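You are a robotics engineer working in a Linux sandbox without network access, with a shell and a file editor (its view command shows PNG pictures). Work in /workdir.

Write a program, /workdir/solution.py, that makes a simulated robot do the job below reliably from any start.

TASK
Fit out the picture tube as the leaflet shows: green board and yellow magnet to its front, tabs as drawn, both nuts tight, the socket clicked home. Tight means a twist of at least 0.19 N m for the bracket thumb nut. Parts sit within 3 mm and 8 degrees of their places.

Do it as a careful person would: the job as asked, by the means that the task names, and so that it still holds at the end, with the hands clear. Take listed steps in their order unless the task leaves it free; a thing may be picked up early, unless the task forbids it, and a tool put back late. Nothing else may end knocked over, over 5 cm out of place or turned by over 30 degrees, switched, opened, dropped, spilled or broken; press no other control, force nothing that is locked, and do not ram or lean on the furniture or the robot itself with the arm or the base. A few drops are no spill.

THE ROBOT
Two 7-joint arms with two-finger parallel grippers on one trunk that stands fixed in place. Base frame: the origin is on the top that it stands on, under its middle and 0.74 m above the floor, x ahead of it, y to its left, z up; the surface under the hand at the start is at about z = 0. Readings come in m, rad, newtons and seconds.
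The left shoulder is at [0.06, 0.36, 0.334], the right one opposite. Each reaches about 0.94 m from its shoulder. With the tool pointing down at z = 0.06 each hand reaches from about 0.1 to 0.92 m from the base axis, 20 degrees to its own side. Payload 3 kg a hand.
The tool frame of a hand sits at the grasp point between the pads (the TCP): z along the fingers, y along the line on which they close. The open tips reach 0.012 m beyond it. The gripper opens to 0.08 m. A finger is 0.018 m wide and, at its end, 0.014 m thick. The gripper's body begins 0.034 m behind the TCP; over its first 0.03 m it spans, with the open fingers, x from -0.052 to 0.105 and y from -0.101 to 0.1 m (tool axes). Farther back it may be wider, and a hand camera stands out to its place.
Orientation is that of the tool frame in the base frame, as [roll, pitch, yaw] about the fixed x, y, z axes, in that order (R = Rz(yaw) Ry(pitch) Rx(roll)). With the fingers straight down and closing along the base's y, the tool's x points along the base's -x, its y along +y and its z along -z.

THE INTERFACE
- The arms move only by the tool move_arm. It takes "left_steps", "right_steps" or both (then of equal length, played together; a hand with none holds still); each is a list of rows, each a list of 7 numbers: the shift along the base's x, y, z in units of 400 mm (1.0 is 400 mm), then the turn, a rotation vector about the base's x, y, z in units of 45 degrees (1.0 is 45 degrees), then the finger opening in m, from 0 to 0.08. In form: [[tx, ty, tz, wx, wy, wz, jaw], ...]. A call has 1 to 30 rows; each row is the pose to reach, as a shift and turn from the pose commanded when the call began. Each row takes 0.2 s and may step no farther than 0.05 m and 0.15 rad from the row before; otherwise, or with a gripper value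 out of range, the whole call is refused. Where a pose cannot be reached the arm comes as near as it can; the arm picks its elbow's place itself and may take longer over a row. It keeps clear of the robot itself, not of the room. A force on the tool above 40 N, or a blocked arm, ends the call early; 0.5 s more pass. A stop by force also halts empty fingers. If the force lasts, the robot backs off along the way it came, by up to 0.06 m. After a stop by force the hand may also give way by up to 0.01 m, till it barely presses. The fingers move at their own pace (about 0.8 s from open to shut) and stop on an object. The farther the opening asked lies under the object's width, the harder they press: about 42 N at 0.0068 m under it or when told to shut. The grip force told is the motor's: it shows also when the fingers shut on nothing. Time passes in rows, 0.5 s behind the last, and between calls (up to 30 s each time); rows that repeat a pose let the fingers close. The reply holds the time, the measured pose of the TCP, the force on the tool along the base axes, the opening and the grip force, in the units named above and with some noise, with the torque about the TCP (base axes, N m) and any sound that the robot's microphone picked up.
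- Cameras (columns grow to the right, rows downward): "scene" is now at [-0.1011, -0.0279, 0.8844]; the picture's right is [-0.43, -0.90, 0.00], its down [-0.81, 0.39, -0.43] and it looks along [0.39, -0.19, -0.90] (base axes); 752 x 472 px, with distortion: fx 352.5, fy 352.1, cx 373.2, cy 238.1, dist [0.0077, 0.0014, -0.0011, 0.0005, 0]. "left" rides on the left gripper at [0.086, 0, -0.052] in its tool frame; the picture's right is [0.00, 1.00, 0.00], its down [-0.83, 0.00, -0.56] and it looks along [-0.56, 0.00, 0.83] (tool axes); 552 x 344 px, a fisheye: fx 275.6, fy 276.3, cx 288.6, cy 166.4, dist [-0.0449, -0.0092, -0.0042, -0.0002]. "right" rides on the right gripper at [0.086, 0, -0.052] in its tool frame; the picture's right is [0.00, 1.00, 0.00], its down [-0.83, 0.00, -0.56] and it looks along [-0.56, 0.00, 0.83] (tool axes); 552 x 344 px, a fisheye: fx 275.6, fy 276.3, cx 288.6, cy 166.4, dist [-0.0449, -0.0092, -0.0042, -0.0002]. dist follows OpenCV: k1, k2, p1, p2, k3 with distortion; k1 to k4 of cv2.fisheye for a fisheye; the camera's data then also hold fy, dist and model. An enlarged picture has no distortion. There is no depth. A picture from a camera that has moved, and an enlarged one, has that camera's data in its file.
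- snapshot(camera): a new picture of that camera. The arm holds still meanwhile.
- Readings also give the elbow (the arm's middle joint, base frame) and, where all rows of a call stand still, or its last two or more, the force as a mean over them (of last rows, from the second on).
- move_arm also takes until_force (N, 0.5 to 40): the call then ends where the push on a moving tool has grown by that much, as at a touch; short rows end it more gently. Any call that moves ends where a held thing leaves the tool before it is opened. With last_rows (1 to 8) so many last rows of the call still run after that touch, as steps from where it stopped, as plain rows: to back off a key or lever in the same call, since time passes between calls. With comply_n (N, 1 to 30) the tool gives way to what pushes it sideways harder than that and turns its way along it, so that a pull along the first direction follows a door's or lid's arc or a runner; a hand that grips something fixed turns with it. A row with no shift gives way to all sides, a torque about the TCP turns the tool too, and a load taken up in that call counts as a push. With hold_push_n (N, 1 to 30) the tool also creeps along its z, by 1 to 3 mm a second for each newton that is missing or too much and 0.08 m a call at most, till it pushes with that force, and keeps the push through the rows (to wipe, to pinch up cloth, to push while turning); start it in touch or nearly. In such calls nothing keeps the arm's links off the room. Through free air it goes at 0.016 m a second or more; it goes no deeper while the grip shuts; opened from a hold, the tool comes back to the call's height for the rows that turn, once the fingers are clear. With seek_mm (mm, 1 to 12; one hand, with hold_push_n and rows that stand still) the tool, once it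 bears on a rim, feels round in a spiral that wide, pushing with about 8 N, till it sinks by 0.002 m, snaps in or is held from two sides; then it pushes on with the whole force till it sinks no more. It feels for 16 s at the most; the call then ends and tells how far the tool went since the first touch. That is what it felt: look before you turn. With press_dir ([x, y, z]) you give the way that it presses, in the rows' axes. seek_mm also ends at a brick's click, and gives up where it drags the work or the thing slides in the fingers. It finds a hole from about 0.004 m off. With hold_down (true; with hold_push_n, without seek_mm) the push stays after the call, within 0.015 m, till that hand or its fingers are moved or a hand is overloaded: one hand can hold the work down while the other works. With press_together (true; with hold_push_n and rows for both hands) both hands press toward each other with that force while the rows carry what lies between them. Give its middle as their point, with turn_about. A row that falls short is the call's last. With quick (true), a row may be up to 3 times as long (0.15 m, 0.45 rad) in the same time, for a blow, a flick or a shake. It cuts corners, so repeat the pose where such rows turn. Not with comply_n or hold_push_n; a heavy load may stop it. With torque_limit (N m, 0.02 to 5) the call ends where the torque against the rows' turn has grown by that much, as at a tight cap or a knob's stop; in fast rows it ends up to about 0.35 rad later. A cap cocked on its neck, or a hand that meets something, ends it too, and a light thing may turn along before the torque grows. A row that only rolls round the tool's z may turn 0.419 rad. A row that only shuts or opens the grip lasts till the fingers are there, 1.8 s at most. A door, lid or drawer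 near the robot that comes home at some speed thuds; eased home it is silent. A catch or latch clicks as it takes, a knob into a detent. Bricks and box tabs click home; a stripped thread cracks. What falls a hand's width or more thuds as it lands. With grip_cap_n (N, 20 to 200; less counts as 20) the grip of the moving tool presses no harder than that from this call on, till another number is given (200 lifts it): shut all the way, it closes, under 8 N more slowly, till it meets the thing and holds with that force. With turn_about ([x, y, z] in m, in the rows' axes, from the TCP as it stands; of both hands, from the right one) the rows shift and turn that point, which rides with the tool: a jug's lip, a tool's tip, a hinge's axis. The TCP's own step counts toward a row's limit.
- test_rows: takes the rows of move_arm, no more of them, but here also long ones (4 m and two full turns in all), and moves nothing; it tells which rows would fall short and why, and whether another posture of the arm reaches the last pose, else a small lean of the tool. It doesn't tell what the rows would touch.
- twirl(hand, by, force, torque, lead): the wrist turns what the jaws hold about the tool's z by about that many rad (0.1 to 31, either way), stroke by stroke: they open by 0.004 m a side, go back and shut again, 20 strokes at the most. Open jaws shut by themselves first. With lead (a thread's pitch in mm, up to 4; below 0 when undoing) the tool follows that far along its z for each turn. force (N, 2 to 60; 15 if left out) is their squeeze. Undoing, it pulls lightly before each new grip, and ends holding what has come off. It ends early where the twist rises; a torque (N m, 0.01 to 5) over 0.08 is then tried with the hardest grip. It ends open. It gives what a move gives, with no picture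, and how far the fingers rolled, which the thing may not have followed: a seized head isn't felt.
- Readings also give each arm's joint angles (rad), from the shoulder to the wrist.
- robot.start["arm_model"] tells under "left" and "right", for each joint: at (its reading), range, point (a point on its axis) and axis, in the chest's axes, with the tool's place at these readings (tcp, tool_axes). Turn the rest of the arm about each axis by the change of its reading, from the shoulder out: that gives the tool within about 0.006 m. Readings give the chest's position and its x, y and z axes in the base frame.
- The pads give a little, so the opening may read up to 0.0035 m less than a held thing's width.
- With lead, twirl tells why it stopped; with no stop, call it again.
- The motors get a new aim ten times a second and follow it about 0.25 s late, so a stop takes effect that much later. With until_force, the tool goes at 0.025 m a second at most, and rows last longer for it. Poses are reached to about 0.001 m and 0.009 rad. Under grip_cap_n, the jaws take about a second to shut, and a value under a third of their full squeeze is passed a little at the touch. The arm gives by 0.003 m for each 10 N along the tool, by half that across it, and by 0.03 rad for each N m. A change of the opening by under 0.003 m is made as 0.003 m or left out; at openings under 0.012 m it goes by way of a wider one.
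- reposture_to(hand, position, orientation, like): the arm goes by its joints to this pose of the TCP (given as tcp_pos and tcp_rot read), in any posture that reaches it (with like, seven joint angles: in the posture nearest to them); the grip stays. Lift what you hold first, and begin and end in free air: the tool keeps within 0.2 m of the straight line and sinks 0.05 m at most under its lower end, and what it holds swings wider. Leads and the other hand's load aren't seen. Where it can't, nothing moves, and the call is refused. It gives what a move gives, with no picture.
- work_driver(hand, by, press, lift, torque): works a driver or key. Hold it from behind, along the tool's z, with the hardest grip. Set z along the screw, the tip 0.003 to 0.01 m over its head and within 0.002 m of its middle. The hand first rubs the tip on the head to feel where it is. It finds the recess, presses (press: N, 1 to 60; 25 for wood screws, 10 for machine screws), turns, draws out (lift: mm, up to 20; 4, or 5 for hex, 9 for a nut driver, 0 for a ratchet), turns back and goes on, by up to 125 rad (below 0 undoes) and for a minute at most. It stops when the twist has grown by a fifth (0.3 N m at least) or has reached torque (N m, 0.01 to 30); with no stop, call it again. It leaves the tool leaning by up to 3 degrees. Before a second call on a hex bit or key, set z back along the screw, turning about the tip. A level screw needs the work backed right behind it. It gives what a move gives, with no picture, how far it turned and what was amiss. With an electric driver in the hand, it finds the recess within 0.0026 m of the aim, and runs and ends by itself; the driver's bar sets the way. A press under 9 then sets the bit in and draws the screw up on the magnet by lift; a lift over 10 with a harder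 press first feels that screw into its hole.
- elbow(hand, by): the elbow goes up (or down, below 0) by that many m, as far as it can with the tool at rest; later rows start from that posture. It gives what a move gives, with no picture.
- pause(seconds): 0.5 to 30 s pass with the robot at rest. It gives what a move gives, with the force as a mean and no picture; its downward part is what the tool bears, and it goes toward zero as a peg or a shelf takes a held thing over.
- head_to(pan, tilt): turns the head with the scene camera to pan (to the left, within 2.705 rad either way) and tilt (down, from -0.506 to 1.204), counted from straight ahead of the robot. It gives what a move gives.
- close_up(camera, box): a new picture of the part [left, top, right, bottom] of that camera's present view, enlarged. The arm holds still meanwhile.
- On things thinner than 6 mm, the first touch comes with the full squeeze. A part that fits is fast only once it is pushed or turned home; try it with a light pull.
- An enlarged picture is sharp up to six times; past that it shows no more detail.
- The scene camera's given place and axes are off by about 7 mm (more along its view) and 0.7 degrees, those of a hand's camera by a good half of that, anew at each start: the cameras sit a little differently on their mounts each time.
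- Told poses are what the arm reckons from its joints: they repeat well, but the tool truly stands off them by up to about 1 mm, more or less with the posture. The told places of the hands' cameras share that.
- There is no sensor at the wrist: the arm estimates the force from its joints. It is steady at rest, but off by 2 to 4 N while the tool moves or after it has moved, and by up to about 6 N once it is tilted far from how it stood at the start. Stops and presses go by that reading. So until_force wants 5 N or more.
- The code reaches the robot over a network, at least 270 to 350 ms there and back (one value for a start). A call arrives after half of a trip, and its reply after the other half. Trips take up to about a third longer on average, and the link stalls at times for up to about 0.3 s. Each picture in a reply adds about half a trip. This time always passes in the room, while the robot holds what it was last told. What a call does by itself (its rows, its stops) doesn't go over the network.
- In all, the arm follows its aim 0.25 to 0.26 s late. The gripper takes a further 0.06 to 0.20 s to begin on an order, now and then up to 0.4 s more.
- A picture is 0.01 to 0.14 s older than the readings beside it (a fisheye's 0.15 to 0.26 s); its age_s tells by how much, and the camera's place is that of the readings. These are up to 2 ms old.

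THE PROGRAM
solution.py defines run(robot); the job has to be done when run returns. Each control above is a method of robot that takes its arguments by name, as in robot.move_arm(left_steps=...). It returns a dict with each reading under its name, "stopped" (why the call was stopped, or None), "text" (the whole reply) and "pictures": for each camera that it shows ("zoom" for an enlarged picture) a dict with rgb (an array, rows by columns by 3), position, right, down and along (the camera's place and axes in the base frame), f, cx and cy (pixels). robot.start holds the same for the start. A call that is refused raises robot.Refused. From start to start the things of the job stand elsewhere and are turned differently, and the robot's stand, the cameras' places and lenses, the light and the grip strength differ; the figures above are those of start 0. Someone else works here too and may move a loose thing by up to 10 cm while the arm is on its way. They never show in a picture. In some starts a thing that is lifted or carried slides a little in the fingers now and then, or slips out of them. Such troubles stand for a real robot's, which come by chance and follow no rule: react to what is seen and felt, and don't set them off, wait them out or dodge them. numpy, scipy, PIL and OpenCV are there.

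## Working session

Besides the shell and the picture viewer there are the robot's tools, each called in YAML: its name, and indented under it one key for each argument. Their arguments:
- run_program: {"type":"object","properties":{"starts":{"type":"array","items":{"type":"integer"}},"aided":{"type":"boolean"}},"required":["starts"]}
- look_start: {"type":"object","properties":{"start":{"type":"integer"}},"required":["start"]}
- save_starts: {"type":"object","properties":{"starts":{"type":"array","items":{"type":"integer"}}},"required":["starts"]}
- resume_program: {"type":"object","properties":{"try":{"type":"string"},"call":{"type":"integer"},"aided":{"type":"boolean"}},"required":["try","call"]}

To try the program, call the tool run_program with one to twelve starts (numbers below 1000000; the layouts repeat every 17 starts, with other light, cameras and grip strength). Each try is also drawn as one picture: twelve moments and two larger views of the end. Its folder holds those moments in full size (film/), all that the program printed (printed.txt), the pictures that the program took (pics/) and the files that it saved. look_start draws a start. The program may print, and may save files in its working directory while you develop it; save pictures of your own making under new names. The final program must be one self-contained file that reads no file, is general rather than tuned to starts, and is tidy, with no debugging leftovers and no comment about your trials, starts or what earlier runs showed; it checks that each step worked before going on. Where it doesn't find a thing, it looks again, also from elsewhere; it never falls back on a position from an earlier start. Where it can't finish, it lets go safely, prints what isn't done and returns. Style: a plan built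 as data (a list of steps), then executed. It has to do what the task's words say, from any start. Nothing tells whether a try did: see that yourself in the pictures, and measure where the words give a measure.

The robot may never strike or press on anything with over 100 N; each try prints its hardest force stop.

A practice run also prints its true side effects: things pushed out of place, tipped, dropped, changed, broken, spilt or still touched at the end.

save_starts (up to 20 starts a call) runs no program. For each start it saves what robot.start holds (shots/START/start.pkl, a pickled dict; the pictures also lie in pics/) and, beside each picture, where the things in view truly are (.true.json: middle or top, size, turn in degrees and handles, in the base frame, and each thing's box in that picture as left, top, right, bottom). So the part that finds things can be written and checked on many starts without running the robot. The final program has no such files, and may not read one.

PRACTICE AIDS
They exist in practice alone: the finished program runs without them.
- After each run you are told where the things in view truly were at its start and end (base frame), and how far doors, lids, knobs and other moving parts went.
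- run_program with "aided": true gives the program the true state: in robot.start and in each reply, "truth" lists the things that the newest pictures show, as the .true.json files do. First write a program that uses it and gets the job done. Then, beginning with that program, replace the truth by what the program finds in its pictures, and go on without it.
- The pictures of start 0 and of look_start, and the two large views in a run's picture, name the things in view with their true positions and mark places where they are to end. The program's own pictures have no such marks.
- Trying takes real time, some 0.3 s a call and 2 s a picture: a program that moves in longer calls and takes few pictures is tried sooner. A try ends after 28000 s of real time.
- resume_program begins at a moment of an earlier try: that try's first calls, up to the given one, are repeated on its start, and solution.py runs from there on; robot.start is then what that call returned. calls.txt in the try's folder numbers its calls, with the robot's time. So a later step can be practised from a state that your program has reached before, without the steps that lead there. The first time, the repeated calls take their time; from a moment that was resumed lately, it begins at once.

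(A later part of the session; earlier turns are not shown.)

```bash
cd /workdir/src; cat a_head* b_kin* c_arm*
```

```text
"""Fit out the picture tube as its leaflet shows, working with the right arm and its hand camera.

Lengths are in metres and angles in radians, in the robot's base frame. The job is the list PLAN at the end.
"""
from dataclasses import dataclass, replace
from itertools import chain, islice, product

import cv2
import numpy as np
from scipy import ndimage
from scipy.spatial.transform import Rotation

MM = 0.001
DEG = np.pi / 180
UP, STILL = np.array([0.0, 0.0, 1.0]), np.zeros(3)


class Failed(Exception):
    """A step did not work."""


class NoWay(Failed):
    """The arm has no free way to a pose."""


class Bumped(Failed):
    """The arm met something."""


def wrap(angle, period=2 * np.pi):
    return (angle + period / 2) % period - period / 2


def heading(azimuth):
    return np.array([np.cos(azimuth), np.sin(azimuth), 0.0])


def azimuth_of(vector):
    return np.arctan2(vector[1], vector[0])


def pose(position=(0, 0, 0), turn=(0, 0, 0)):
    """A 4x4 pose from a position and a rotation vector."""
    T = np.eye(4)
    T[:3, :3] = Rotation.from_rotvec(turn).as_matrix()
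    T[:3, 3] = position
    return T


def level(position, azimuth=0.0):
    return pose(position, (0, 0, azimuth))


def shifted(T, shift):
    return pose(shift) @ T


def apply(T, points):
    return points @ T[:3, :3].T + T[:3, 3]


def turn_between(A, B):
    """The rotation vector, in base axes, that takes the axes of A to those of B."""
    return Rotation.from_matrix(B[:3, :3] @ A[:3, :3].T).as_rotvec()


def tool_pose(position, azimuth, lean=0.0):
    """Fingers down with the camera toward `azimuth`; `lean` tips the wrist away from the camera."""
    T = pose(position)
    T[:3, 0] = heading(azimuth) * np.cos(lean) + UP * np.sin(lean)
    T[:3, 2] = heading(azimuth) * np.sin(lean) - UP * np.cos(lean)
    T[:3, 1] = np.cross(T[:3, 2], T[:3, 0])
    return T


# ---------------------------------------------------------------- the arm's shape

UPPER_ARM, FOREARM, ELBOW_OFFSET, WRIST_OFFSET, WRIST_TO_TCP = 0.316, 0.384, 0.0825, 0.088, 0.207
LINKS = [(0, 0, 0), (0, 0, -1), (0, UPPER_ARM, 1), (ELBOW_OFFSET, 0, 1), (-ELBOW_OFFSET, FOREARM, -1),
         (0, 0, 1), (WRIST_OFFSET, 0, 1)]                   # offset, length and twist in quarter turns
BALLS = np.array([                                          # link, centre in that link's frame, radius
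    (0, 0, 0, -.16, .058), (0, 0, -.01, -.11, .06), (0, 0, -.04, -.06, .058), (0, 0, -.03, 0, .056),
    (0, 0, -.075, 0, .056), (1, 0, 0, .03, .056), (1, 0, 0, .075, .056), (1, 0, -.06, .04, .058),
    (1, 0, -.11, .01, .06), (1, 0, -.16, 0, .058), (2, 0, 0, -.1, .06), (2, .02, .02, -.055, .055),
    (2, .0825, .02, 0, .055), (2, .0825, .058, 0, .054), (3, 0, 0, .02, .055), (3, 0, 0, .058, .054),
    (3, -.06, .055, .02, .055), (3, -.0825, .1, 0, .06), (4, 0, 0, -.23, .06), (4, 0, .03, -.18, .05),
    (4, 0, .07, -.13, .035), (4, 0, .085, -.08, .035), (4, 0, .08, 0, .052), (4, 0, .03, 0, .052),
    (5, 0, 0, .005, .05), (5, .045, 0, 0, .048), (5, .088, .035, 0, .047), (5, .088, -.01, 0, .047),
    (6, 0, 0, .075, .046)])
BALL_LINK, BALL_RADIUS = BALLS[:, 0].astype(int), BALLS[:, 4]
PALM = 0.034                                                # from the TCP back to the gripper's body
SELF_GAP = 0.022                                            # what the arm itself keeps from the robot's body
PAD_MIDDLE = 0.003                                          # from the TCP on to the middle of the pads


def box_points(xs, ys, zs, step):
    """Points on the surface of a box."""
    axes = [np.linspace(a, b, max(2, int(np.ceil(abs(b - a) / step)) + 1)) for a, b in (xs, ys, zs)]
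    grid = np.stack(np.meshgrid(*axes, indexing="ij"), -1)
    outer = np.ones(grid.shape[:3], bool)
    outer[1:-1, 1:-1, 1:-1] = False
    return grid[outer]


HAND_BOXES = np.array([[(-.032, .032), (-.102, .102), (-.058, -PALM)], [(-.032, .032), (-.102, .102), (-.115, -.07)],
                       [(-.052, -.036), (-.016, .016), (-.11, -.044)], [(.074, .108), (-.015, .015), (-.08, -.044)],
                       [(.035, .085), (-.007, .007), (-.12, -.085)]])
HAND_BODY = np.vstack([box_points(*box, step) for box, step in zip(HAND_BOXES, (.0125, .025, .016, .016, .02))])
HAND_BALLS = np.array([(x, y * side, z, radius) for side in (1, -1) for x, y, z, radius in   # as the robot reckons it
                       [(-15, 10, -45, 47), (2, 78, -49, 39), (0, 78, -101, 40), (94, 10, -58, 23)]]) * MM
FINGER = np.vstack([box_points((-.009, .009), (0, .014), (-.006, .011), .009),
                    box_points((-.0105, .0105), (.008, .027), (-.03, -.02), .011)])


def hand_points(jaw, load=None):
    """Points on the hand, and on what it holds, in the tool frame."""
    finger = FINGER + (0, jaw / 2, 0)
    return np.vstack([HAND_BODY, finger, finger * (1, -1, 1)] + ([] if load is None else [load]))


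def from_hand(tools, points):
    """For each tool pose, the distances of some points from the gripper's body."""
    local = ((points - tools[:, None, :3, 3]) @ tools[:, :3, :3])[:, :, None]
    outside = np.maximum(HAND_BOXES[:, :, 0] - local, local - HAND_BOXES[:, :, 1])
    return np.linalg.norm(np.maximum(outside, 0), axis=-1).min(2)


class Kinematics:
    """Joint readings to poses and back, for one arm."""

    def __init__(self, start, hand):
        model = start["arm_model"][hand]
        side = 1 if hand == "right" else -1
        self.shoulder = np.array(model["point"][0]) + start["chest position"]
        self.low, self.high = np.array(model["range"]).T
        self.sign = np.array([side, 1, side, -1, side, -1, side])
        self.zero = np.array([0, 0, 0, 0, 0, np.pi, 0])
        self.mount, self.flange = pose(self.shoulder), level((0, 0, WRIST_TO_TCP), np.pi)
        self.joints = [pose((offset, 0, 0), (twist * np.pi / 2, 0, 0)) for offset, _, twist in LINKS]

    def frames(self, joints):
        """The seven link frames and the tool frame, for each row of joint readings."""
        angles = np.atleast_2d(joints) * self.sign + self.zero
        T, out = self.mount, []
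        for (_, length, _), joint, angle in zip(LINKS, self.joints, angles.T):
            spin = np.tile(np.eye(4), (len(angle), 1, 1))
            spin[:, 0, 0] = spin[:, 1, 1] = np.cos(angle)
            spin[:, 1, 0], spin[:, 0, 1], spin[:, 2, 3] = np.sin(angle), -np.sin(angle), length
            T = T @ joint @ spin
            out.append(T)
        return np.stack(out + [T @ self.flange], 1)

    def tool(self, joints):
        return self.frames(joints)[0, 7]

    def margin(self, joints):
        return np.minimum(joints - self.low, self.high - joints).min(-1)

    def postures(self, T):
        """Postures within the joints' ranges that put the tool at T: closest together where the range runs out."""
        def dot(a, b):
            return (a * b).sum(-1)

        def mix(angle, a, b):
            return np.cos(angle)[:, None] * a + np.sin(angle)[:, None] * b

        upper, fore = np.hypot(UPPER_ARM, ELBOW_OFFSET), np.hypot(FOREARM, ELBOW_OFFSET)
        bends = np.arctan2(ELBOW_OFFSET, UPPER_ARM), np.arctan2(ELBOW_OFFSET, FOREARM)
        t7 = np.arange(self.low[6], self.high[6], 0.008) * self.sign[6]
        x6, y6 = mix(t7, -T[:3, 0], T[:3, 1]), -T[:3, 2]
        reach = T[:3, 3] + WRIST_TO_TCP * y6 - WRIST_OFFSET * x6 - self.shoulder
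        d = np.sqrt(dot(reach, reach))
        out = []
        with np.errstate(invalid="ignore"):
            t4 = np.arccos((upper ** 2 + fore ** 2 - d ** 2) / (2 * upper * fore)) - np.pi - sum(bends)
            cone = np.arccos((fore ** 2 + d ** 2 - upper ** 2) / (2 * fore * d)) + bends[1]
            a, b = dot(x6, reach) / d, dot(y6, reach) / d
            for branch in (1, -1):
                t6 = (np.arctan2(a, b) + branch * np.arccos(np.cos(cone) / np.hypot(a, b)) + 1) % (2 * np.pi) - 1
                z5, x5 = mix(t6, y6, x6), mix(t6, x6, -y6)
                x4 = dot(reach, z5)[:, None] * z5 - reach
                x4 /= np.sqrt(dot(x4, x4))[:, None]
                t5 = np.arctan2(-dot(x4, np.cross(z5, x5)), dot(x4, x5))
                x3, z3 = mix(t4, x4, -z5), mix(t4, z5, x4)
                for flip in (1, -1):
                    t1, t2 = np.arctan2(flip * z3[:, 1], flip * z3[:, 0]), flip * np.arccos(z3[:, 2])
                    ahead = np.c_[np.cos(t1), np.sin(t1), 0 * t1]
                    t3 = np.arctan2(dot(x3, np.cross(UP, ahead)), dot(x3, mix(t2, ahead, -UP)))
                    out.append((np.c_[t1, t2, t3, t4, t5, t6, t7] - self.zero) * self.sign)
            out = np.vstack(out)
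            out = out[self.margin(out) > 0.01]
        way = np.cumsum(abs(np.diff(out, axis=0, prepend=9)).max(1) / np.clip(self.margin(out), 0.03, 0.2))
        return out[np.diff(way.astype(int), prepend=-1) > 0]


# ---------------------------------------------------------------- the room

def past_corner(a, b):
    """The distance from a corner's solid, given those from its two faces; below 0 inside."""
    return np.where((a > 0) & (b > 0), np.hypot(a, b), np.maximum(a, b))


class Pillar:
    """An upright cylinder that stands on the bench."""

    def __init__(self, centre, radius, top):
        self.centre, self.radius, self.top = np.array(centre[:2], float), radius, top

    def distance(self, p):
        aside = np.hypot(p[..., 0] - self.centre[0], p[..., 1] - self.centre[1]) - self.radius
        return past_corner(aside, p[..., 2] - self.top)

    def corners(self):
        """Points round its top and, where it is slender, also farther down."""
        drops = (0, .015, .03) if self.top > 8 * self.radius else (0,)
        return np.array([heading(k * np.pi / 3) * self.radius + (*self.centre, self.top - drop)
                         for k in range(6) for drop in drops])


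class Block:
    """A level box that stands on the bench."""

    def __init__(self, centre, azimuth, half, top):
        self.centre, self.half, self.top = np.array(centre[:2], float), half, top
        self.cos, self.sin, self.radius = np.cos(azimuth), np.sin(azimuth), np.hypot(*half)

    def distance(self, p):
        dx, dy, z = p[..., 0] - self.centre[0], p[..., 1] - self.centre[1], p[..., 2]
        x, y = dx * self.cos + dy * self.sin, dy * self.cos - dx * self.sin
        return past_corner(past_corner(abs(x) - self.half[0], abs(y) - self.half[1]), z - self.top)

    def corners(self):
        return np.array([(*self.centre + (x * self.cos - y * self.sin, x * self.sin + y * self.cos), self.top)
                         for x, y in np.multiply(self.half, list(product((-1, 1), repeat=2)))])


def nearest(obstacles, points, radii=0.0, within=0.06):
    """For each row of points, the least gap to the obstacles, up to `within`."""
    gap = np.full(len(points), within)
    flat, reach = points.reshape(-1, 3), within + np.max(radii)
    low, high = flat.min(0) - reach, flat.max(0) + reach
    for o in obstacles:
        if o.top > low[2] and np.all(o.centre + o.radius > low[:2]) and np.all(o.centre - o.radius < high[:2]):
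            gap = np.minimum(gap, (o.distance(points) - radii).min(1))
    return gap


class Space:
    """Gaps between the right arm and the room or the robot, and paths that keep them."""

    def __init__(self, kin):
        self.kin, self.random = kin, np.random.default_rng(1)
        foot = kin.shoulder[:2]
        self.body = [Pillar(foot + .005, .058, .14), Pillar(foot + (-.064, .006), .062, .14),
                     Block(foot + (-.062, .004), 0, (.045, .066), .02),
                     Block(foot * (1, -1) + (.1, 0), 0, (.35, .12), 1.1),
                     Pillar((0, 0), .032, .02), Block((-.04, 0), 0, (.076, .01), .088), Pillar((-.02, 0), .03, 1.1)]
        self.room, self.corners = [], np.empty((0, 3))

    def furnish(self, room):
        self.room, self.corners = room, np.vstack([o.corners() for o in room])

    def hand_gaps(self, tools, hand):
        """For each tool pose, the hand's least gaps to the room and to the robot's fixed body, and its height."""
        points, balls = (p @ tools[:, :3, :3].transpose(0, 2, 1) + tools[:, None, :3, 3] for p in (hand, HAND_BALLS[:, :3]))
        near = np.all((self.corners > points.min((0, 1)) - .02) & (self.corners < points.max((0, 1)) + .02), 1)
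        room = np.min([nearest(self.room, points), from_hand(tools, self.corners[near]).min(1, initial=1),
                       points[:, :len(HAND_BODY), 2].min(1) + .003], 0)
        own = np.minimum(nearest(self.body, points) + .001, nearest(self.body, balls, HAND_BALLS[:, 3]))
        return room, own, points[..., 2].min(1)

    def arm_gaps(self, joints):
        """For each posture, the links' least gaps to the room and to the robot."""
        F = self.kin.frames(joints)
        balls = (F[:, BALL_LINK, :3, :3] @ BALLS[:, 1:4, None])[..., 0] + F[:, BALL_LINK][..., :3, 3]
        moving, outer, inner = BALL_LINK >= 2, BALL_LINK >= 4, BALL_LINK <= 1
        room = np.minimum(nearest(self.room, balls[:, moving], BALL_RADIUS[moving]),
                          (balls[:, moving, 2] - BALL_RADIUS[moving]).min(1))
        apart = np.linalg.norm(balls[:, outer, None] - balls[:, None, inner], axis=-1)
        own = np.minimum(nearest(self.body, balls[:, moving], BALL_RADIUS[moving]),
                         (apart - BALL_RADIUS[outer, None] - BALL_RADIUS[inner]).min((1, 2)))
        near = inner | (BALL_LINK == 4)
        return room, np.minimum(own, (from_hand(F[:, 7], balls[:, near]) - BALL_RADIUS[near]).min(1))

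    def gaps(self, joints, hand):
        """Least gaps to the room and to the robot, and the height of the hand's lowest point."""
        room, own, height = self.hand_gaps(self.kin.frames(joints)[:, 7], hand)
        return (*np.minimum((room, own), self.arm_gaps(joints)), height)

    def path(self, start, goal, hand, back, wide):
        """Postures from start to goal with free straight joint moves between them, or None.

        On the way the tool keeps pointing down and stays ahead of x = `back`. The arm strays most in the middle of
        a move, so away from the ends the gap to the room has to widen, up to `wide`.
        """
        ends, tools = np.array(self.gaps([start, goal], hand)), self.kin.frames([start, goal])[:, 7]
        ends = ends - 0.2 * abs(ends - [[0], [SELF_GAP], [0]]) - 0.5 * MM
        places, need = tools[:, :3, 3], np.minimum((.033, .045), ends[1:].min(1))
        lean, back = min(np.cos(55 * DEG), -tools[:, 2, 2].max() - 0.02), min(back, places[:, 0].min() - .02)

        def free(a, b):
            q = np.linspace(a, b, int(abs(b - a).max() / 0.035) + 2)[1:]
            for some in (q[::-5], q):
                tools = self.kin.frames(some)[:, 7]
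                if -tools[:, 2, 2].max() < lean or tools[:, 0, 3].min() < back:
                    return False
                room, *others = self.gaps(some, hand)
                widened = ends[0] + 0.2 * np.linalg.norm(tools[:, None, :3, 3] - places, axis=-1)
                if np.any(room < np.minimum(wide, widened.min(1))) or np.any(np.min(others, 1) < need):
                    return False
            return True

        if free(start, goal):
            return [start, goal]
        trees = [[(start, None)], [(goal, None)]]
        for k in range(500):
            aim = self.sample(start, goal, k)
            reached = []
            for tree in (trees[k % 2], trees[1 - k % 2]):
                node = min(tree, key=lambda n: joint_distance(n[0], aim))
                for _ in range(8):
                    span = abs(aim - node[0]).max()
                    q = node[0] + (aim - node[0]) * min(1, 0.4 / max(span, 1e-9))
                    if span < 1e-9 or not free(node[0], q):
                        break
                    node = (q, node)
                    tree.append(node)
                reached.append(node)
                if len(reached) == 1:
                    aim = node[0]
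            if abs(reached[0][0] - reached[1][0]).max() < 1e-9:
                halves = [unroll(n) for n in (reached if k % 2 == 0 else reached[::-1])]
                return self.shorten(halves[0][::-1] + halves[1][1:], free)
        return None

    def sample(self, start, goal, k):
        """A posture to grow the search toward: mostly one with the tool down, above the way."""
        a, b = self.kin.tool(start), self.kin.tool(goal)
        t = self.random.choice([0, 1, self.random.random()])
        between, spread = start + t * (goal - start), min(0.2, 0.04 + k * 0.002)
        if k % 4 < 3:
            place = a[:3, 3] + t * (b[:3, 3] - a[:3, 3]) + self.random.normal(0, spread, 3) * (1, 1, 0)
            place[2] += self.random.uniform(0, 0.25)
            T = self.kin.tool(between) if k % 4 else tool_pose(place, self.random.uniform(-np.pi, np.pi))
            q = self.kin.postures(pose(place, self.random.normal(0, 0.2, 3)) @ pose(-T[:3, 3]) @ T)
            q = q[self.kin.margin(q) > 0.04]
            if len(q):
                return q[np.argmin(joint_distance(q, between) + self.random.uniform(0, 8 * spread, len(q)))]
        return np.clip(between + self.random.normal(0, 4 * spread, 7), self.kin.low + 0.04, self.kin.high - 0.04)

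    def shorten(self, path, free):
        for _ in range(2):
            short, i = [path[0]], 0
            while i < len(path) - 1:
                i = next(j for j in range(len(path) - 1, i, -1) if j == i + 1 or free(path[i], path[j]))
                short.append(path[i])
            path = [q for a, b in zip(short, short[1:]) for q in np.linspace(a, b, 4, endpoint=False)] + short[-1:]
            path.reverse()
        return short[::-1]


def joint_distance(a, b):
    return np.linalg.norm((a - b) * (1, 1, 1, 1, .7, .7, .35), axis=-1)


def unroll(node):
    return [] if node is None else [node[0]] + unroll(node[1])


# ---------------------------------------------------------------- driving the arm

SPRING = np.array([.1, .1, .3]) * MM                        # how far the upright hand is bent aside by each newton
EASY, DOUBTFUL = 0.12, 0.04                                 # scores of moves with all the room they need, and hardly any
WIDE = (.035, .018, .008)                                   # the gaps to keep on a way, the widest that can be had
OVER_BENCH = .10                                            # a part is carried no farther back than this


def steps_of(rows):
    """Rows of (shift, turn, opening), in the robot's units."""
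    return [[*map(float, np.r_[np.array(shift) / 0.4, np.array(turn) / (np.pi / 4), jaw])] for shift, turn, jaw in rows]


class Arm:
    """The right arm: its last readings, straight moves, and free moves by its joints."""

    def __init__(self, robot):
        self.robot = robot
        self.kin = Kinematics(robot.start, "right")
        self.space = Space(self.kin)
        self.jaw, self.load = 0.08, None
        self.note(robot.start)

    def note(self, reply):
        self.T = pose(reply["right_tcp_pos"], Rotation.from_euler("xyz", reply["right_tcp_rot"]).as_rotvec())
        self.joints = np.array(reply["right_joint angles"])
        self.width, self.squeeze = reply["right_width"], reply["right_gripper_force"]
        self.force = np.array(reply.get("right_mean force", reply["right_contact_force"]))
        self.stopped = reply["stopped"]
        return reply

    def play(self, rows, **options):
        """Run rows of (shift, turn, opening), given from the present pose."""
        self.jaw = rows[-1][2]
        return self.note(self.robot.move_arm(right_steps=steps_of(rows), **options))

    def allows(self, T, jaw):
        """Whether the robot lets the hand come to the pose T; it is asked only where that is close to its body."""
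        if self.space.hand_gaps(T[None], hand_points(jaw))[1][0] > SELF_GAP + .008:
            return True
        rows = [((T - self.T)[:3, 3], turn_between(self.T, T), jaw)]
        return "no clear posture" not in self.robot.test_rows(right_steps=steps_of(rows))["text"]

    def glide(self, goal, step=0.03, **options):
        """Move the tool in a straight line to the pose `goal`."""
        shift, turn = goal[:3, 3] - self.T[:3, 3], turn_between(self.T, goal)
        n = int(np.clip(np.ceil(max(np.linalg.norm(shift) / step, np.linalg.norm(turn) / 0.12)), 1, 30))
        return self.play([(shift * t, turn * t, self.jaw) for t in np.arange(1, n + 1) / n], **options)

    def lower(self, goal, step=.003, **options):
        """Move the tool straight down to the pose `goal`, making good any offset sideways in the first row."""
        shift, turn = goal[:3, 3] - self.T[:3, 3], turn_between(self.T, goal)
        n = int(np.clip(np.ceil(abs(shift[2]) / step), 1, 30))
        return self.play([(shift * (1, 1, t), turn, self.jaw) for t in np.arange(1, n + 1) / n], **options)

    def nudge(self, shift, **options):
        return self.glide(shifted(self.T, shift), **options)

    def set_jaw(self, opening, **options):
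        return self.play([(STILL, STILL, opening)] * 2, **options)

    def yield_for(self, opening):
        """Set the fingers, and tell the shift that would undo the change in the push from the side."""
        before = self.force
        self.play([(STILL, STILL, opening)] * 3)
        return (self.force - before) * SPRING * (1, 1, 0)

    def shut(self, openings):
        """Shut the fingers on a part, to the first of `openings` at which they come to a steady hold."""
        for k, opening in enumerate(openings):
            if k:
                self.set_jaw(self.width + .008)
            self.play([(STILL, STILL, opening)] * (4 if opening else 2))
            if not self.stopped and self.squeeze > 2.5:
                return

    def hop(self, joints, splits=4):
        """One move by the joints. Where it is refused, as close to the body, it is made in halves or by rows."""
        T = self.kin.tool(joints)
        try:
            self.note(self.robot.reposture_to(hand="right", position=T[:3, 3].tolist(), like=joints.tolist(),
                                              orientation=Rotation.from_matrix(T[:3, :3]).as_euler("xyz").tolist()))
        except self.robot.Refused:
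            if abs(self.joints - joints).max() < 0.25:
                self.glide(T, step=.015)
                if self.stopped or np.allclose(self.T, T, atol=.02):
                    return
            if not splits or abs(self.joints - joints).max() < 0.25:
                raise
            self.hop((self.joints + joints) / 2, splits - 1)
            if not self.stopped:
                self.hop(joints, splits - 1)

    def hops(self, a, b):
        """Cut a straight joint move into hops on which the tool keeps near a straight line."""
        way = self.kin.frames(np.linspace(a, b, 9))[:, 7, :3, 3]
        bow = np.linalg.norm(way - np.linspace(way[0], way[-1], 9), axis=1).max()
        if bow < 0.08 and min(way[0, 2], way[-1, 2]) - way[:, 2].min() < 0.02 and abs(b - a)[:6].max() < 1.7:
            return [b]
        return self.hops(a, (a + b) / 2) + self.hops((a + b) / 2, b)

    def travel(self, goal):
        """Go to the posture `goal` through free air; after a touch, go back and give that way up."""
        hand, back = hand_points(max(self.jaw, self.width), self.load), -1 if self.load is None else OVER_BENCH
        for _ in range(5):
            path = next(filter(None, (self.space.path(self.joints, goal, hand, back, wide) for wide in WIDE)), None)
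            if path is None:
                break
            try:
                for q in [q for a, b in zip(path, path[1:]) for q in self.hops(a, b)]:
                    before = self.joints
                    self.hop(q)
                    if self.stopped:
                        why = self.stopped
                        self.hop(before)
                        raise Bumped(why)
                    if abs(self.joints - q).max() > 0.3:
                        break
                else:
                    return
            except self.robot.Refused:
                continue
        raise NoWay("no free way for the arm")

    def ratings(self, poses, hand, least=0.0):
        """For each of `poses`, its postures and two scores for each; nothing if the hand alone scores under `least`.

        The first score is the least room that is left to the joints' ends and the robot, the second to the things around.
        """
        room, own, _ = self.space.hand_gaps(np.array(poses), hand)
        own = np.interp(own.min() - SELF_GAP, (-.06, -.004, .002, .022), (-0.62, 0, 0.025, 0.25))     # doubtful near 0
        limit, layers = min(0.2, (room.min() - .001) * 25, own), []
        for T in poses:
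            q = self.kin.postures(T) if limit > least else []
            if not len(q):
                return []
            room, own = self.space.arm_gaps(q)
            layers.append((q, np.minimum((own - SELF_GAP) * 11, self.kin.margin(q)), np.minimum((room - .006) * 7, limit)))
        return layers

    def course(self, poses, hand, near=None, keep=3):
        """The easiest postures at the first of `poses` from which the others follow smoothly: [(score, joints)].

        On the way the arm shifts its elbow for the sake of its joints and the robot, but not for the things around.
        """
        layers = self.ratings(poses, hand)
        if not layers:
            return []
        q, inner, outer = layers[-1]
        for before, own, room in layers[-2::-1]:
            close, next_one = abs(before[:, None] - q).max(-1) < 0.5, joint_distance(before[:, None], q).argmin(1)
            q, inner, outer = before, np.minimum(own, np.where(close, inner, -1).max(1)), np.minimum(room, outer[next_one])
        score = np.minimum(inner, outer)
        q, score = q[score > 0], score[score > 0]
        score = score + 0.1 * self.kin.margin(q)
        if near is not None:
            score = np.minimum(score, (EASY + score) / 2) - 0.02 * joint_distance(q, near)
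        found = []
        for k in np.argsort(-score):
            if len(found) < keep and all(joint_distance(q[k], other) > 1 for _, other in found):
                found.append((score[k], q[k]))
        return found

    def reach(self, poses, onward=None):
        """Go to the first of `poses`, in a posture from which the others can follow and that suits the pose `onward`."""
        hand = hand_points(max(self.jaw, self.width))
        nears = [] if onward is None else self.course([onward], hand)
        found = [(score + min(more, EASY), joints) for more, near in nears or [(0, self.joints)]
                 for score, joints in self.course(poses, hand, near)]
        for _, joints in sorted(found, key=lambda f: -f[0])[:4]:
            try:
                return self.travel(joints)
            except NoWay:
                continue
        raise NoWay("the arm can't get there")
```

```bash
cd /workdir/src; cat d_parts* e_view*
```

```text
# ---------------------------------------------------------------- the things

def circle(radius, height, facing=0, centre=(0, 0)):
    """Edge points round a level circle, each as (place, direction, way it faces): up, out (1) or in (-1)."""
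    angles = np.linspace(0, 2 * np.pi, max(6, int(2 * np.pi * radius / (1.5 * MM))), endpoint=False)
    out = np.c_[np.cos(angles), np.sin(angles), 0 * angles]
    return np.stack([out * radius + (*centre, height), np.cross(UP, out), facing * out + (0 if facing else UP)], 1)


def oblong(back, front, half, height, facing=0, step=MM, sides=4):
    """Edge points round a level oblong; with three sides, the back is left out."""
    corners, edges = np.array([(back, -half, height), (front, -half, height), (front, half, height), (back, half, height)]), []
    for a, b in zip(corners[:sides], np.roll(corners, -1, 0)):
        length = np.linalg.norm(b - a)
        along = (b - a) / length
        edges += [(a + along * s, along, np.cross(along, UP) if facing else UP)
                  for s in np.arange(step, length - step / 2, step)]
    return np.array(edges)


def ring(radius, height, lip=.0116):
    """The edges of a ring whose bore is chamfered to fit the tube's neck."""
    return [circle(radius, height), circle(lip, height), circle(.0105, height - MM),
            circle(radius, 0, 1), circle(.0105, MM, -1)]


# Colours are ranges of log(red / green) and log(blue / green), counted from those of the bench.
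BENCH = ((-.09, .085), (-.075, .055))
GREY = ((.07, .28), (0, .27))
BEIGE = ((.12, .27), (-.03, .11))
BRASS = ((.07, .46), (-.8, .26))
RUST = ((.45, 1.1), (-.35, .08))
BROWN = ((.22, 1.3), (-.9, .18))
SCARLET = ((.45, 2.5), (-.2, .35))
AZURE = ((-.8, .15), (.35, 1.3))
PALE = (GREY, BEIGE, BRASS)


@dataclass(frozen=True)
class Nose:
    """A tab, board or magnet that stands out along a part's x; `tint` is the way its colour differs from the bench."""
    reach: float
    half: float
    bottom: float
    top: float
    tint: tuple


@dataclass(frozen=True, eq=False)
class Part:
    """A part's frame sits in the middle of its underside, with x along its nose or length."""
    name: str
    radius: float                   # half the width at which it is gripped
    height: float
    rims: list                      # its edges, without those of the nose
    face: float                     # a radius at which its top shows its colour
    colour: tuple
    nose: Nose = None
    foot: float = 0.0               # radius at the underside, where that is wider
    grip_height: float = 0.0        # least height of the pads' middle over the underside
    symmetry: int = 0               # how many turns look alike; 0 where any does
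    lies_at: tuple = (0.0,)         # heights at which its underside may lie
    free: float = np.pi             # how far the closing line may turn from square to the nose
    squeezes: tuple = (0.0,)        # the openings to ask for when gripping it; a soft part has to stay round

    def opening(self):
        return 2 * self.radius + .016

    def edges(self):
        n = self.nose
        return np.vstack(self.rims + [oblong(self.radius, n.reach, n.half, z, z < n.top, sides=3)
                                      for z in ((n.top, n.bottom) if n else ())])

    def outline(self):
        """Points on the part, in its own frame."""
        if self is BRACKET:
            return box_points((-.078, .078), (-.019, .019), (0, self.height), .02)
        rim = np.array([heading(a) for a in np.arange(12) * np.pi / 6])
        points = [rim * max(self.radius, self.foot), rim * self.radius + UP * self.height]
        if self.nose:
            n = self.nose
            points.append(box_points((self.radius, n.reach), (-n.half, n.half), (0, n.top), 1))
        return np.vstack(points)

    def obstacles(self, T):
        top = T[2, 3] + self.height
        if self is BRACKET:
            return [Block(T[:3, 3], azimuth_of(T[:3, 0]), (.078, .019), top)]
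        found = [Pillar(T[:3, 3], max(self.radius, self.foot), top)]
        if self.nose:
            middle = apply(T, np.array([self.nose.reach / 2, 0, 0]))
            found.append(Block(middle, azimuth_of(T[:3, 0]), (self.nose.reach / 2, self.nose.half), top))
        return found


REST_TOP, REST_HALF = .014, (.045, .022)                    # the wooden rest under the bracket
CUSHION = Part("rubber cushion ring", .021, .008, ring(.0208, .008, .01185), .0165, RUST,
               squeezes=3 * (.039, .040, .0395, .0385))
YOKE = Part("deflection yoke", .023, .032, [circle(.0231, .032), circle(.0106, .032)], .017, GREY,
            Nose(.028, .012, .015, .029, (-1, -1)), foot=.027, grip_height=.027, symmetry=1, free=38 * DEG)
BRACKET = Part("yoke bracket", .019, .005,
               [oblong(-.078, .078, .019, .005, step=2.5 * MM), oblong(-.078, .078, .019, 0, 1, step=5 * MM),
                circle(.01125, .005), circle(.004, .005, 0, (-.066, 0)), circle(.004, .005, 0, (.066, 0))],
               .015, GREY, grip_height=.005, symmetry=2, lies_at=(REST_TOP, 0.0), free=DEG)
NUT = Part("bracket thumb nut", .013, .014, [circle(.01255, .014), circle(.01255, 0, 1)] + 4 * [circle(.00345, .014)],
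           .008, BRASS, grip_height=.012)
RED = Part("red centring ring", .017, .008, ring(.017, .008), .0143, SCARLET,
           Nose(.031, .005, .0005, .0075, (1, 0)), symmetry=1, free=44 * DEG)
BLUE = replace(RED, name="blue centring ring", colour=AZURE, nose=replace(RED.nose, tint=(0, 1)))
MAGNET = Part("focus magnet", .0225, .014, ring(.0224, .0135, .01155) + [circle(.0219, .014)], .017, GREY)
TRAP = Part("ion trap", .0145, .010, ring(.0143, .010), .013, BRASS,
            Nose(.0251, .0079, .0005, .0095, (.3, -1)), symmetry=1, free=26 * DEG)
SOCKET = Part("neck socket", .013, .018, [circle(.01105, .018), circle(.0129, .0165), circle(.0129, 0, 1)]
              + [circle(r, .018, 0, heading(k * np.pi / 4)[:2] * .0075) for k in range(8) for r in (.0008, .0016)],
              .0045, BROWN, grip_height=.016, symmetry=8)

# The tube's frame sits on the bench under the neck, with x to its front.
STAND = np.vstack([oblong(-.058, .058, .080, .008, step=3 * MM), oblong(-.058, .058, .080, 0, 1, step=6 * MM)])
STAND_FACE = oblong(-.053, .053, .072, .008, step=.01)[:, 0]
ANODE = box_points((.034, .040), (-.004, .004), (.045, .045), .003)                 # the red spot on its front
CAP = np.vstack([circle(.00985, 0), circle(.00885, 0)])
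PINS = np.array([heading(k * np.pi / 4) * .00525 for k in (0, 2, 3, 4, 5, 6, 7)])
NECK_RADIUS, CAP_TOP, PIN_TOP = .010, .164, .172
POST_SPAN, POST_TOP, STUD_TOP = .066, .108, .130
THREAD_START = .120                 # where the underside of a nut comes to rest before it is turned
HOVER = .06                         # how far over a part the hand comes and goes


def tube_obstacles(T):
    """The bare tube on its stand."""
    turn, centre = azimuth_of(T[:3, 0]), T[:3, 3]
    found = [Block(centre, turn, (.058, .080), .008), Block(centre, turn, (.044, .057), .038),
             Block(centre, turn, (.034, .044), .055), Pillar(centre, .022, .068),
             Pillar(centre, NECK_RADIUS, CAP_TOP), Pillar(centre, .006, PIN_TOP)]
    for side in (-1, 1):
        post = apply(T, np.array([0, side * POST_SPAN, 0]))
        found += [Pillar(post, .0055, POST_TOP), Pillar(post, .003, STUD_TOP)]
    return found


@dataclass(eq=False)
class Thing:
    """A part and where it was last seen."""
    part: Part
    T: np.ndarray

# ---------------------------------------------------------------- pictures

FAINT = 0.3                         # the step in tone for each pixel that counts half as an edge
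GLARE = 235                         # where green is brighter than this, the colour is washed out


class View:
    """A picture with its camera; `mount` corrects the camera's told pose."""

    def __init__(self, picture, mount=np.eye(4)):
        self.rgb = picture["rgb"].astype(np.float32)
        self.focal = np.array([picture["f"], picture.get("fy", picture["f"])])
        self.centre, self.bend = np.array([picture["cx"], picture["cy"]]), picture.get("dist")
        axes = Rotation.from_matrix(np.c_[picture["right"], picture["down"], picture["along"]])
        self.told = pose(picture["position"], axes.as_rotvec())
        self.T = self.told @ mount
        self.tone = cv2.GaussianBlur(np.sqrt(self.rgb + 4), (0, 0), 0.7)

    def project(self, points):
        """Pixels of points in the base frame."""
        p = (points - self.T[:3, 3]) @ self.T[:3, :3]
        if self.bend is None:
            return self.centre + self.focal * p[..., :2] / np.maximum(p[..., 2:], 1e-6)
        off = np.hypot(p[..., :1], p[..., 1:2]) + 1e-12
        angle = np.arctan2(off, p[..., 2:])
        bent = angle * np.polyval([*self.bend[::-1], 1], np.minimum(angle, 1.2) ** 2)
        return self.centre + self.focal * p[..., :2] * bent / off

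    def inside(self, pixels, border=2):
        return np.all((pixels > border) & (pixels < np.array(self.rgb.shape[1::-1]) - 1 - border), -1)

    def scale(self, point):
        """Pixels for each metre at a point."""
        across = np.cross(point - self.T[:3, 3], self.T[:3, 1])
        return np.linalg.norm(self.project(point + MM * across / np.linalg.norm(across)) - self.project(point)) / MM

    def chroma(self, points):
        return chroma_of(sample(self.rgb, self.project(points)))

    def shows(self, points, bench, colour):
        """The share of the points that show in a colour; a pale one may also be washed out."""
        rgb = sample(self.rgb, self.project(points))
        return (within(chroma_of(rgb) - bench, colour) | (rgb[..., 1] > GLARE) & (colour in PALE)).mean()

    def aim(self, height=0.0):
        """The point at a height that shows in the middle of the picture (of a fisheye: on its axis)."""
        ray = np.zeros(2) if self.bend is not None else (np.array(self.rgb.shape[1::-1]) / 2 - self.centre) / self.focal
        ray = self.T[:3, :3] @ np.r_[ray, 1]
        return self.T[:3, 3] + ray * (height - self.T[2, 3]) / ray[2]


def chroma_of(rgb):
    """Log ratios of red and of blue to green."""
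    logs = np.log(rgb + 3)
    return logs[..., [0, 2]] - logs[..., 1:2]


def within(chroma, colour):
    return np.all((chroma > np.array(colour)[:, 0]) & (chroma < np.array(colour)[:, 1]), -1)


def sample(image, pixels):
    """The image's values at an array of pixel positions."""
    rows = np.clip(pixels, -9, 9999).astype(np.float32).reshape(len(pixels), -1, 2)
    values = cv2.remap(image, rows, None, cv2.INTER_LINEAR, borderMode=cv2.BORDER_REPLICATE)
    return values.reshape(pixels.shape[:-1] + image.shape[2:])


def plane(centre, reach, step):
    """A level square grid of points; its rows run along y and its columns along x."""
    ticks = np.arange(-np.ceil(reach / step), np.ceil(reach / step) + 1) * step
    return np.stack(np.broadcast_arrays(ticks[None], ticks[:, None], 0), -1) + centre


def edge_peaks(view, edges, T, reach):
    """Where the picture has an edge across each edge point, within `reach` pixels.

    Gives the points that face the camera, their normals in the picture, the pixels found and a weight for each.
    """
    sight = apply(np.linalg.inv(T), view.T[:3, 3]) - edges[:, 0]
    edges = edges[(sight * edges[:, 2]).sum(1) > np.minimum(0.1 * np.linalg.norm(sight, axis=1), sight[:, 2] - MM)]
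    pixels = view.project(apply(T, edges[:, 0]))
    tangent = view.project(apply(T, edges[:, 0] + 0.1 * MM * edges[:, 1])) - pixels
    tangent /= np.linalg.norm(tangent, axis=1, keepdims=True)
    normal = tangent[:, ::-1] * (1, -1)
    offsets = np.arange(-np.ceil(reach) - 1.5, np.ceil(reach) + 1.6, 0.5)
    line = pixels[:, None] + offsets[:, None] * normal[:, None]
    profile = sum(sample(view.tone, line + k * tangent[:, None]) for k in (-1, 0, 1)) / 3
    slope, offsets = np.linalg.norm(profile[:, 2:] - profile[:, :-2], axis=-1), offsets[2:-2]
    before, here, after = slope[:, :-2], slope[:, 1:-1], slope[:, 2:]
    strength = np.where((here >= before) & (here > after), here ** 2 / (here ** 2 + FAINT ** 2), 0)
    k = np.arange(len(here)), np.argmax(strength * here ** 0.3 * np.exp(-(offsets / reach) ** 2), axis=1)
    between = np.clip((after - before)[k] / np.maximum(2 * here - before - after, 1e-6)[k], -1, 1) / 4
    return edges[:, 0], normal, pixels + (offsets[k[1]] + between)[:, None] * normal, strength[k] * view.inside(pixels)


def fit_edges(views, edges, T, slack, reach, marks=None):
    """Move a shape from T till its edges lie on those in the pictures: (pose, share of the edges that were found).

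    `slack` tells how far it may be off along and about its own axes (0 holds it); six more numbers free the
    camera's mount likewise, and the views are then left corrected. The edges may at first be `reach` off.
    `marks` gives for each view a point of the shape and its pixel.
    """
    slack = np.r_[slack, np.zeros(12 - len(slack))]
    free, middle = slack > 0, edges[:, 0].mean(0)
    cameras, scales = [v.T for v in views], np.array([v.scale(apply(T, middle)) for v in views])

    def move(x):
        d = np.zeros(12)
        d[free] = x * slack[free]
        for view, camera in zip(views, cameras):
            view.T = camera @ pose(d[6:9], d[9:])
        return T @ pose(middle + d[:3], d[3:6]) @ pose(-middle)

    def misses(x):
        at = move(x)
        return np.concatenate([((v.project(apply(at, points)) - found) * normal).sum(1)
                               for v, (points, normal, found, _) in zip(views, peaks)]
                              + [v.project(apply(at, point)) - found for v, (point, found) in zip(views, marks or [])])

    x = np.zeros(free.sum())
    for narrow in (1, 1, .6, .4, .25, .15, .15):
        at, widths = move(x), np.maximum(1.5, reach * narrow * scales)
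        peaks = [edge_peaks(v, edges, at, width) for v, width in zip(views, widths)]
        counts = [len(p[3]) for p in peaks]
        strength, widths = np.concatenate([p[3] for p in peaks]), np.repeat(widths, counts)
        for _ in range(3):
            miss = misses(x)
            weights = np.full(len(miss), 4.0)
            weights[:len(widths)] = np.sqrt(strength / (widths ** 2 + (2.5 * miss[:len(widths)]) ** 2))
            J = np.array([misses(x + 1e-3 * e) - miss for e in np.eye(len(x))]) * weights / 1e-3
            x = x - np.linalg.solve(J @ J.T + np.eye(len(x)), J @ (miss * weights) + x)
    close = np.exp(-(misses(x)[:len(widths)] / np.repeat(np.maximum(1, 0.3 * MM * scales), counts)) ** 2)
    return move(x), (strength * close).mean()


def edge_field(view, grid, step):
    """The direction of the edges on a level grid, as complex numbers of twice their angle and of size up to 1."""
    pixels = view.project(grid)
    blur = max(0.3, 0.45 * step * view.scale(grid.mean((0, 1))))
    flat = sample(cv2.GaussianBlur(view.tone, (0, 0), blur), pixels)
    slope = cv2.Sobel(flat, -1, 1, 0, scale=1 / 8) + 1j * cv2.Sobel(flat, -1, 0, 1, scale=1 / 8)
    power = (abs(slope) ** 2).sum(-1)
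    faint = FAINT * min(1, step * view.scale(grid.mean((0, 1))))
    return (slope ** 2).sum(-1) / (power + 0.5 * cv2.GaussianBlur(power, (0, 0), 2) + faint ** 2) * view.inside(pixels)


def match_edges(field, edges, step, turn=0):
    """For each place on the grid of an edge field, how well the edges match there, seen from above."""
    place, along = (np.exp(1j * turn) * (edges[:, k, 0] + 1j * edges[:, k, 1]) for k in (0, 1))
    size = int(abs(place).max() / step) + 2
    kernel = np.zeros((2 * size + 1,) * 2, complex)
    np.add.at(kernel, tuple(np.rint(v / step).astype(int) + size for v in (place.imag, place.real)), -along ** 2)
    return sum(cv2.filter2D(np.float32(f(field)), -1, np.float32(f(kernel))) for f in (np.real, np.imag)) / len(edges)


def search_edges(view, edges, centre, reach, step, turns=(0,), keep=4):
    """Level poses at the height of `centre` in which the shape's topmost edges best match the picture."""
    height = edges[:, 0, 2].max()
    edges = edges[edges[:, 0, 2] > height - 1.6 * MM]
    grid = plane(centre + UP * height, reach + np.linalg.norm(edges[:, 0, :2], axis=1).max(), step)
    field = edge_field(view, grid, step)
    best, turned = np.zeros(field.shape), np.zeros(field.shape)
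    for turn in turns:
        match = match_edges(field, edges, step, turn)
        turned, best = np.where(match > best, turn, turned), np.maximum(match, best)
    near = abs(grid[..., :2] - centre[:2]).max(-1) <= reach
    rows, columns = np.nonzero((best == ndimage.maximum_filter(best, 5)) & near & (best > 0.1))
    order = np.argsort(-best[rows, columns])[:keep]
    return [level(grid[r, c] - UP * height, turned[r, c]) for r, c in zip(rows[order], columns[order])]


def find_pins(view, tube, reach):
    """The middle of the tips of the tube's pins, within `reach` of where the pose `tube` has it, or None.

    The tips show as bright spots, unless they lie in the shade; the cap's rim below them is a second cue.
    """
    step, middle = 0.125 * MM, apply(tube, UP * PIN_TOP)
    grid = plane(middle, reach + .013, step)
    flat = cv2.GaussianBlur(sample(view.tone.mean(-1), view.project(grid)), (0, 0), 3.2)
    (yy, xy), xx = np.gradient(np.gradient(flat, axis=0)), np.gradient(np.gradient(flat, axis=1), axis=1)
    spots = np.sqrt(np.maximum(-(xx + yy) / 2 - np.hypot((xx - yy) / 2, xy), 0) / 0.05)
    match = np.mean([np.roll(np.tanh(spots), (-round(y / step), -round(x / step)), (0, 1))
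                     for x, y, _ in PINS @ tube[:3, :3].T], 0)
    rim = match_edges(edge_field(view, grid + UP * (CAP_TOP - PIN_TOP), step), CAP, step)
    match = np.where(np.linalg.norm(grid - middle, axis=-1) < reach, match + 0.5 * rim, 0)
    best = np.unravel_index(match.argmax(), match.shape)
    rival = match[np.linalg.norm(grid - grid[best], axis=-1) > 1.5 * MM].max()
    return grid[best] if match[best] > max(0.6, 1.3 * rival) else None
```

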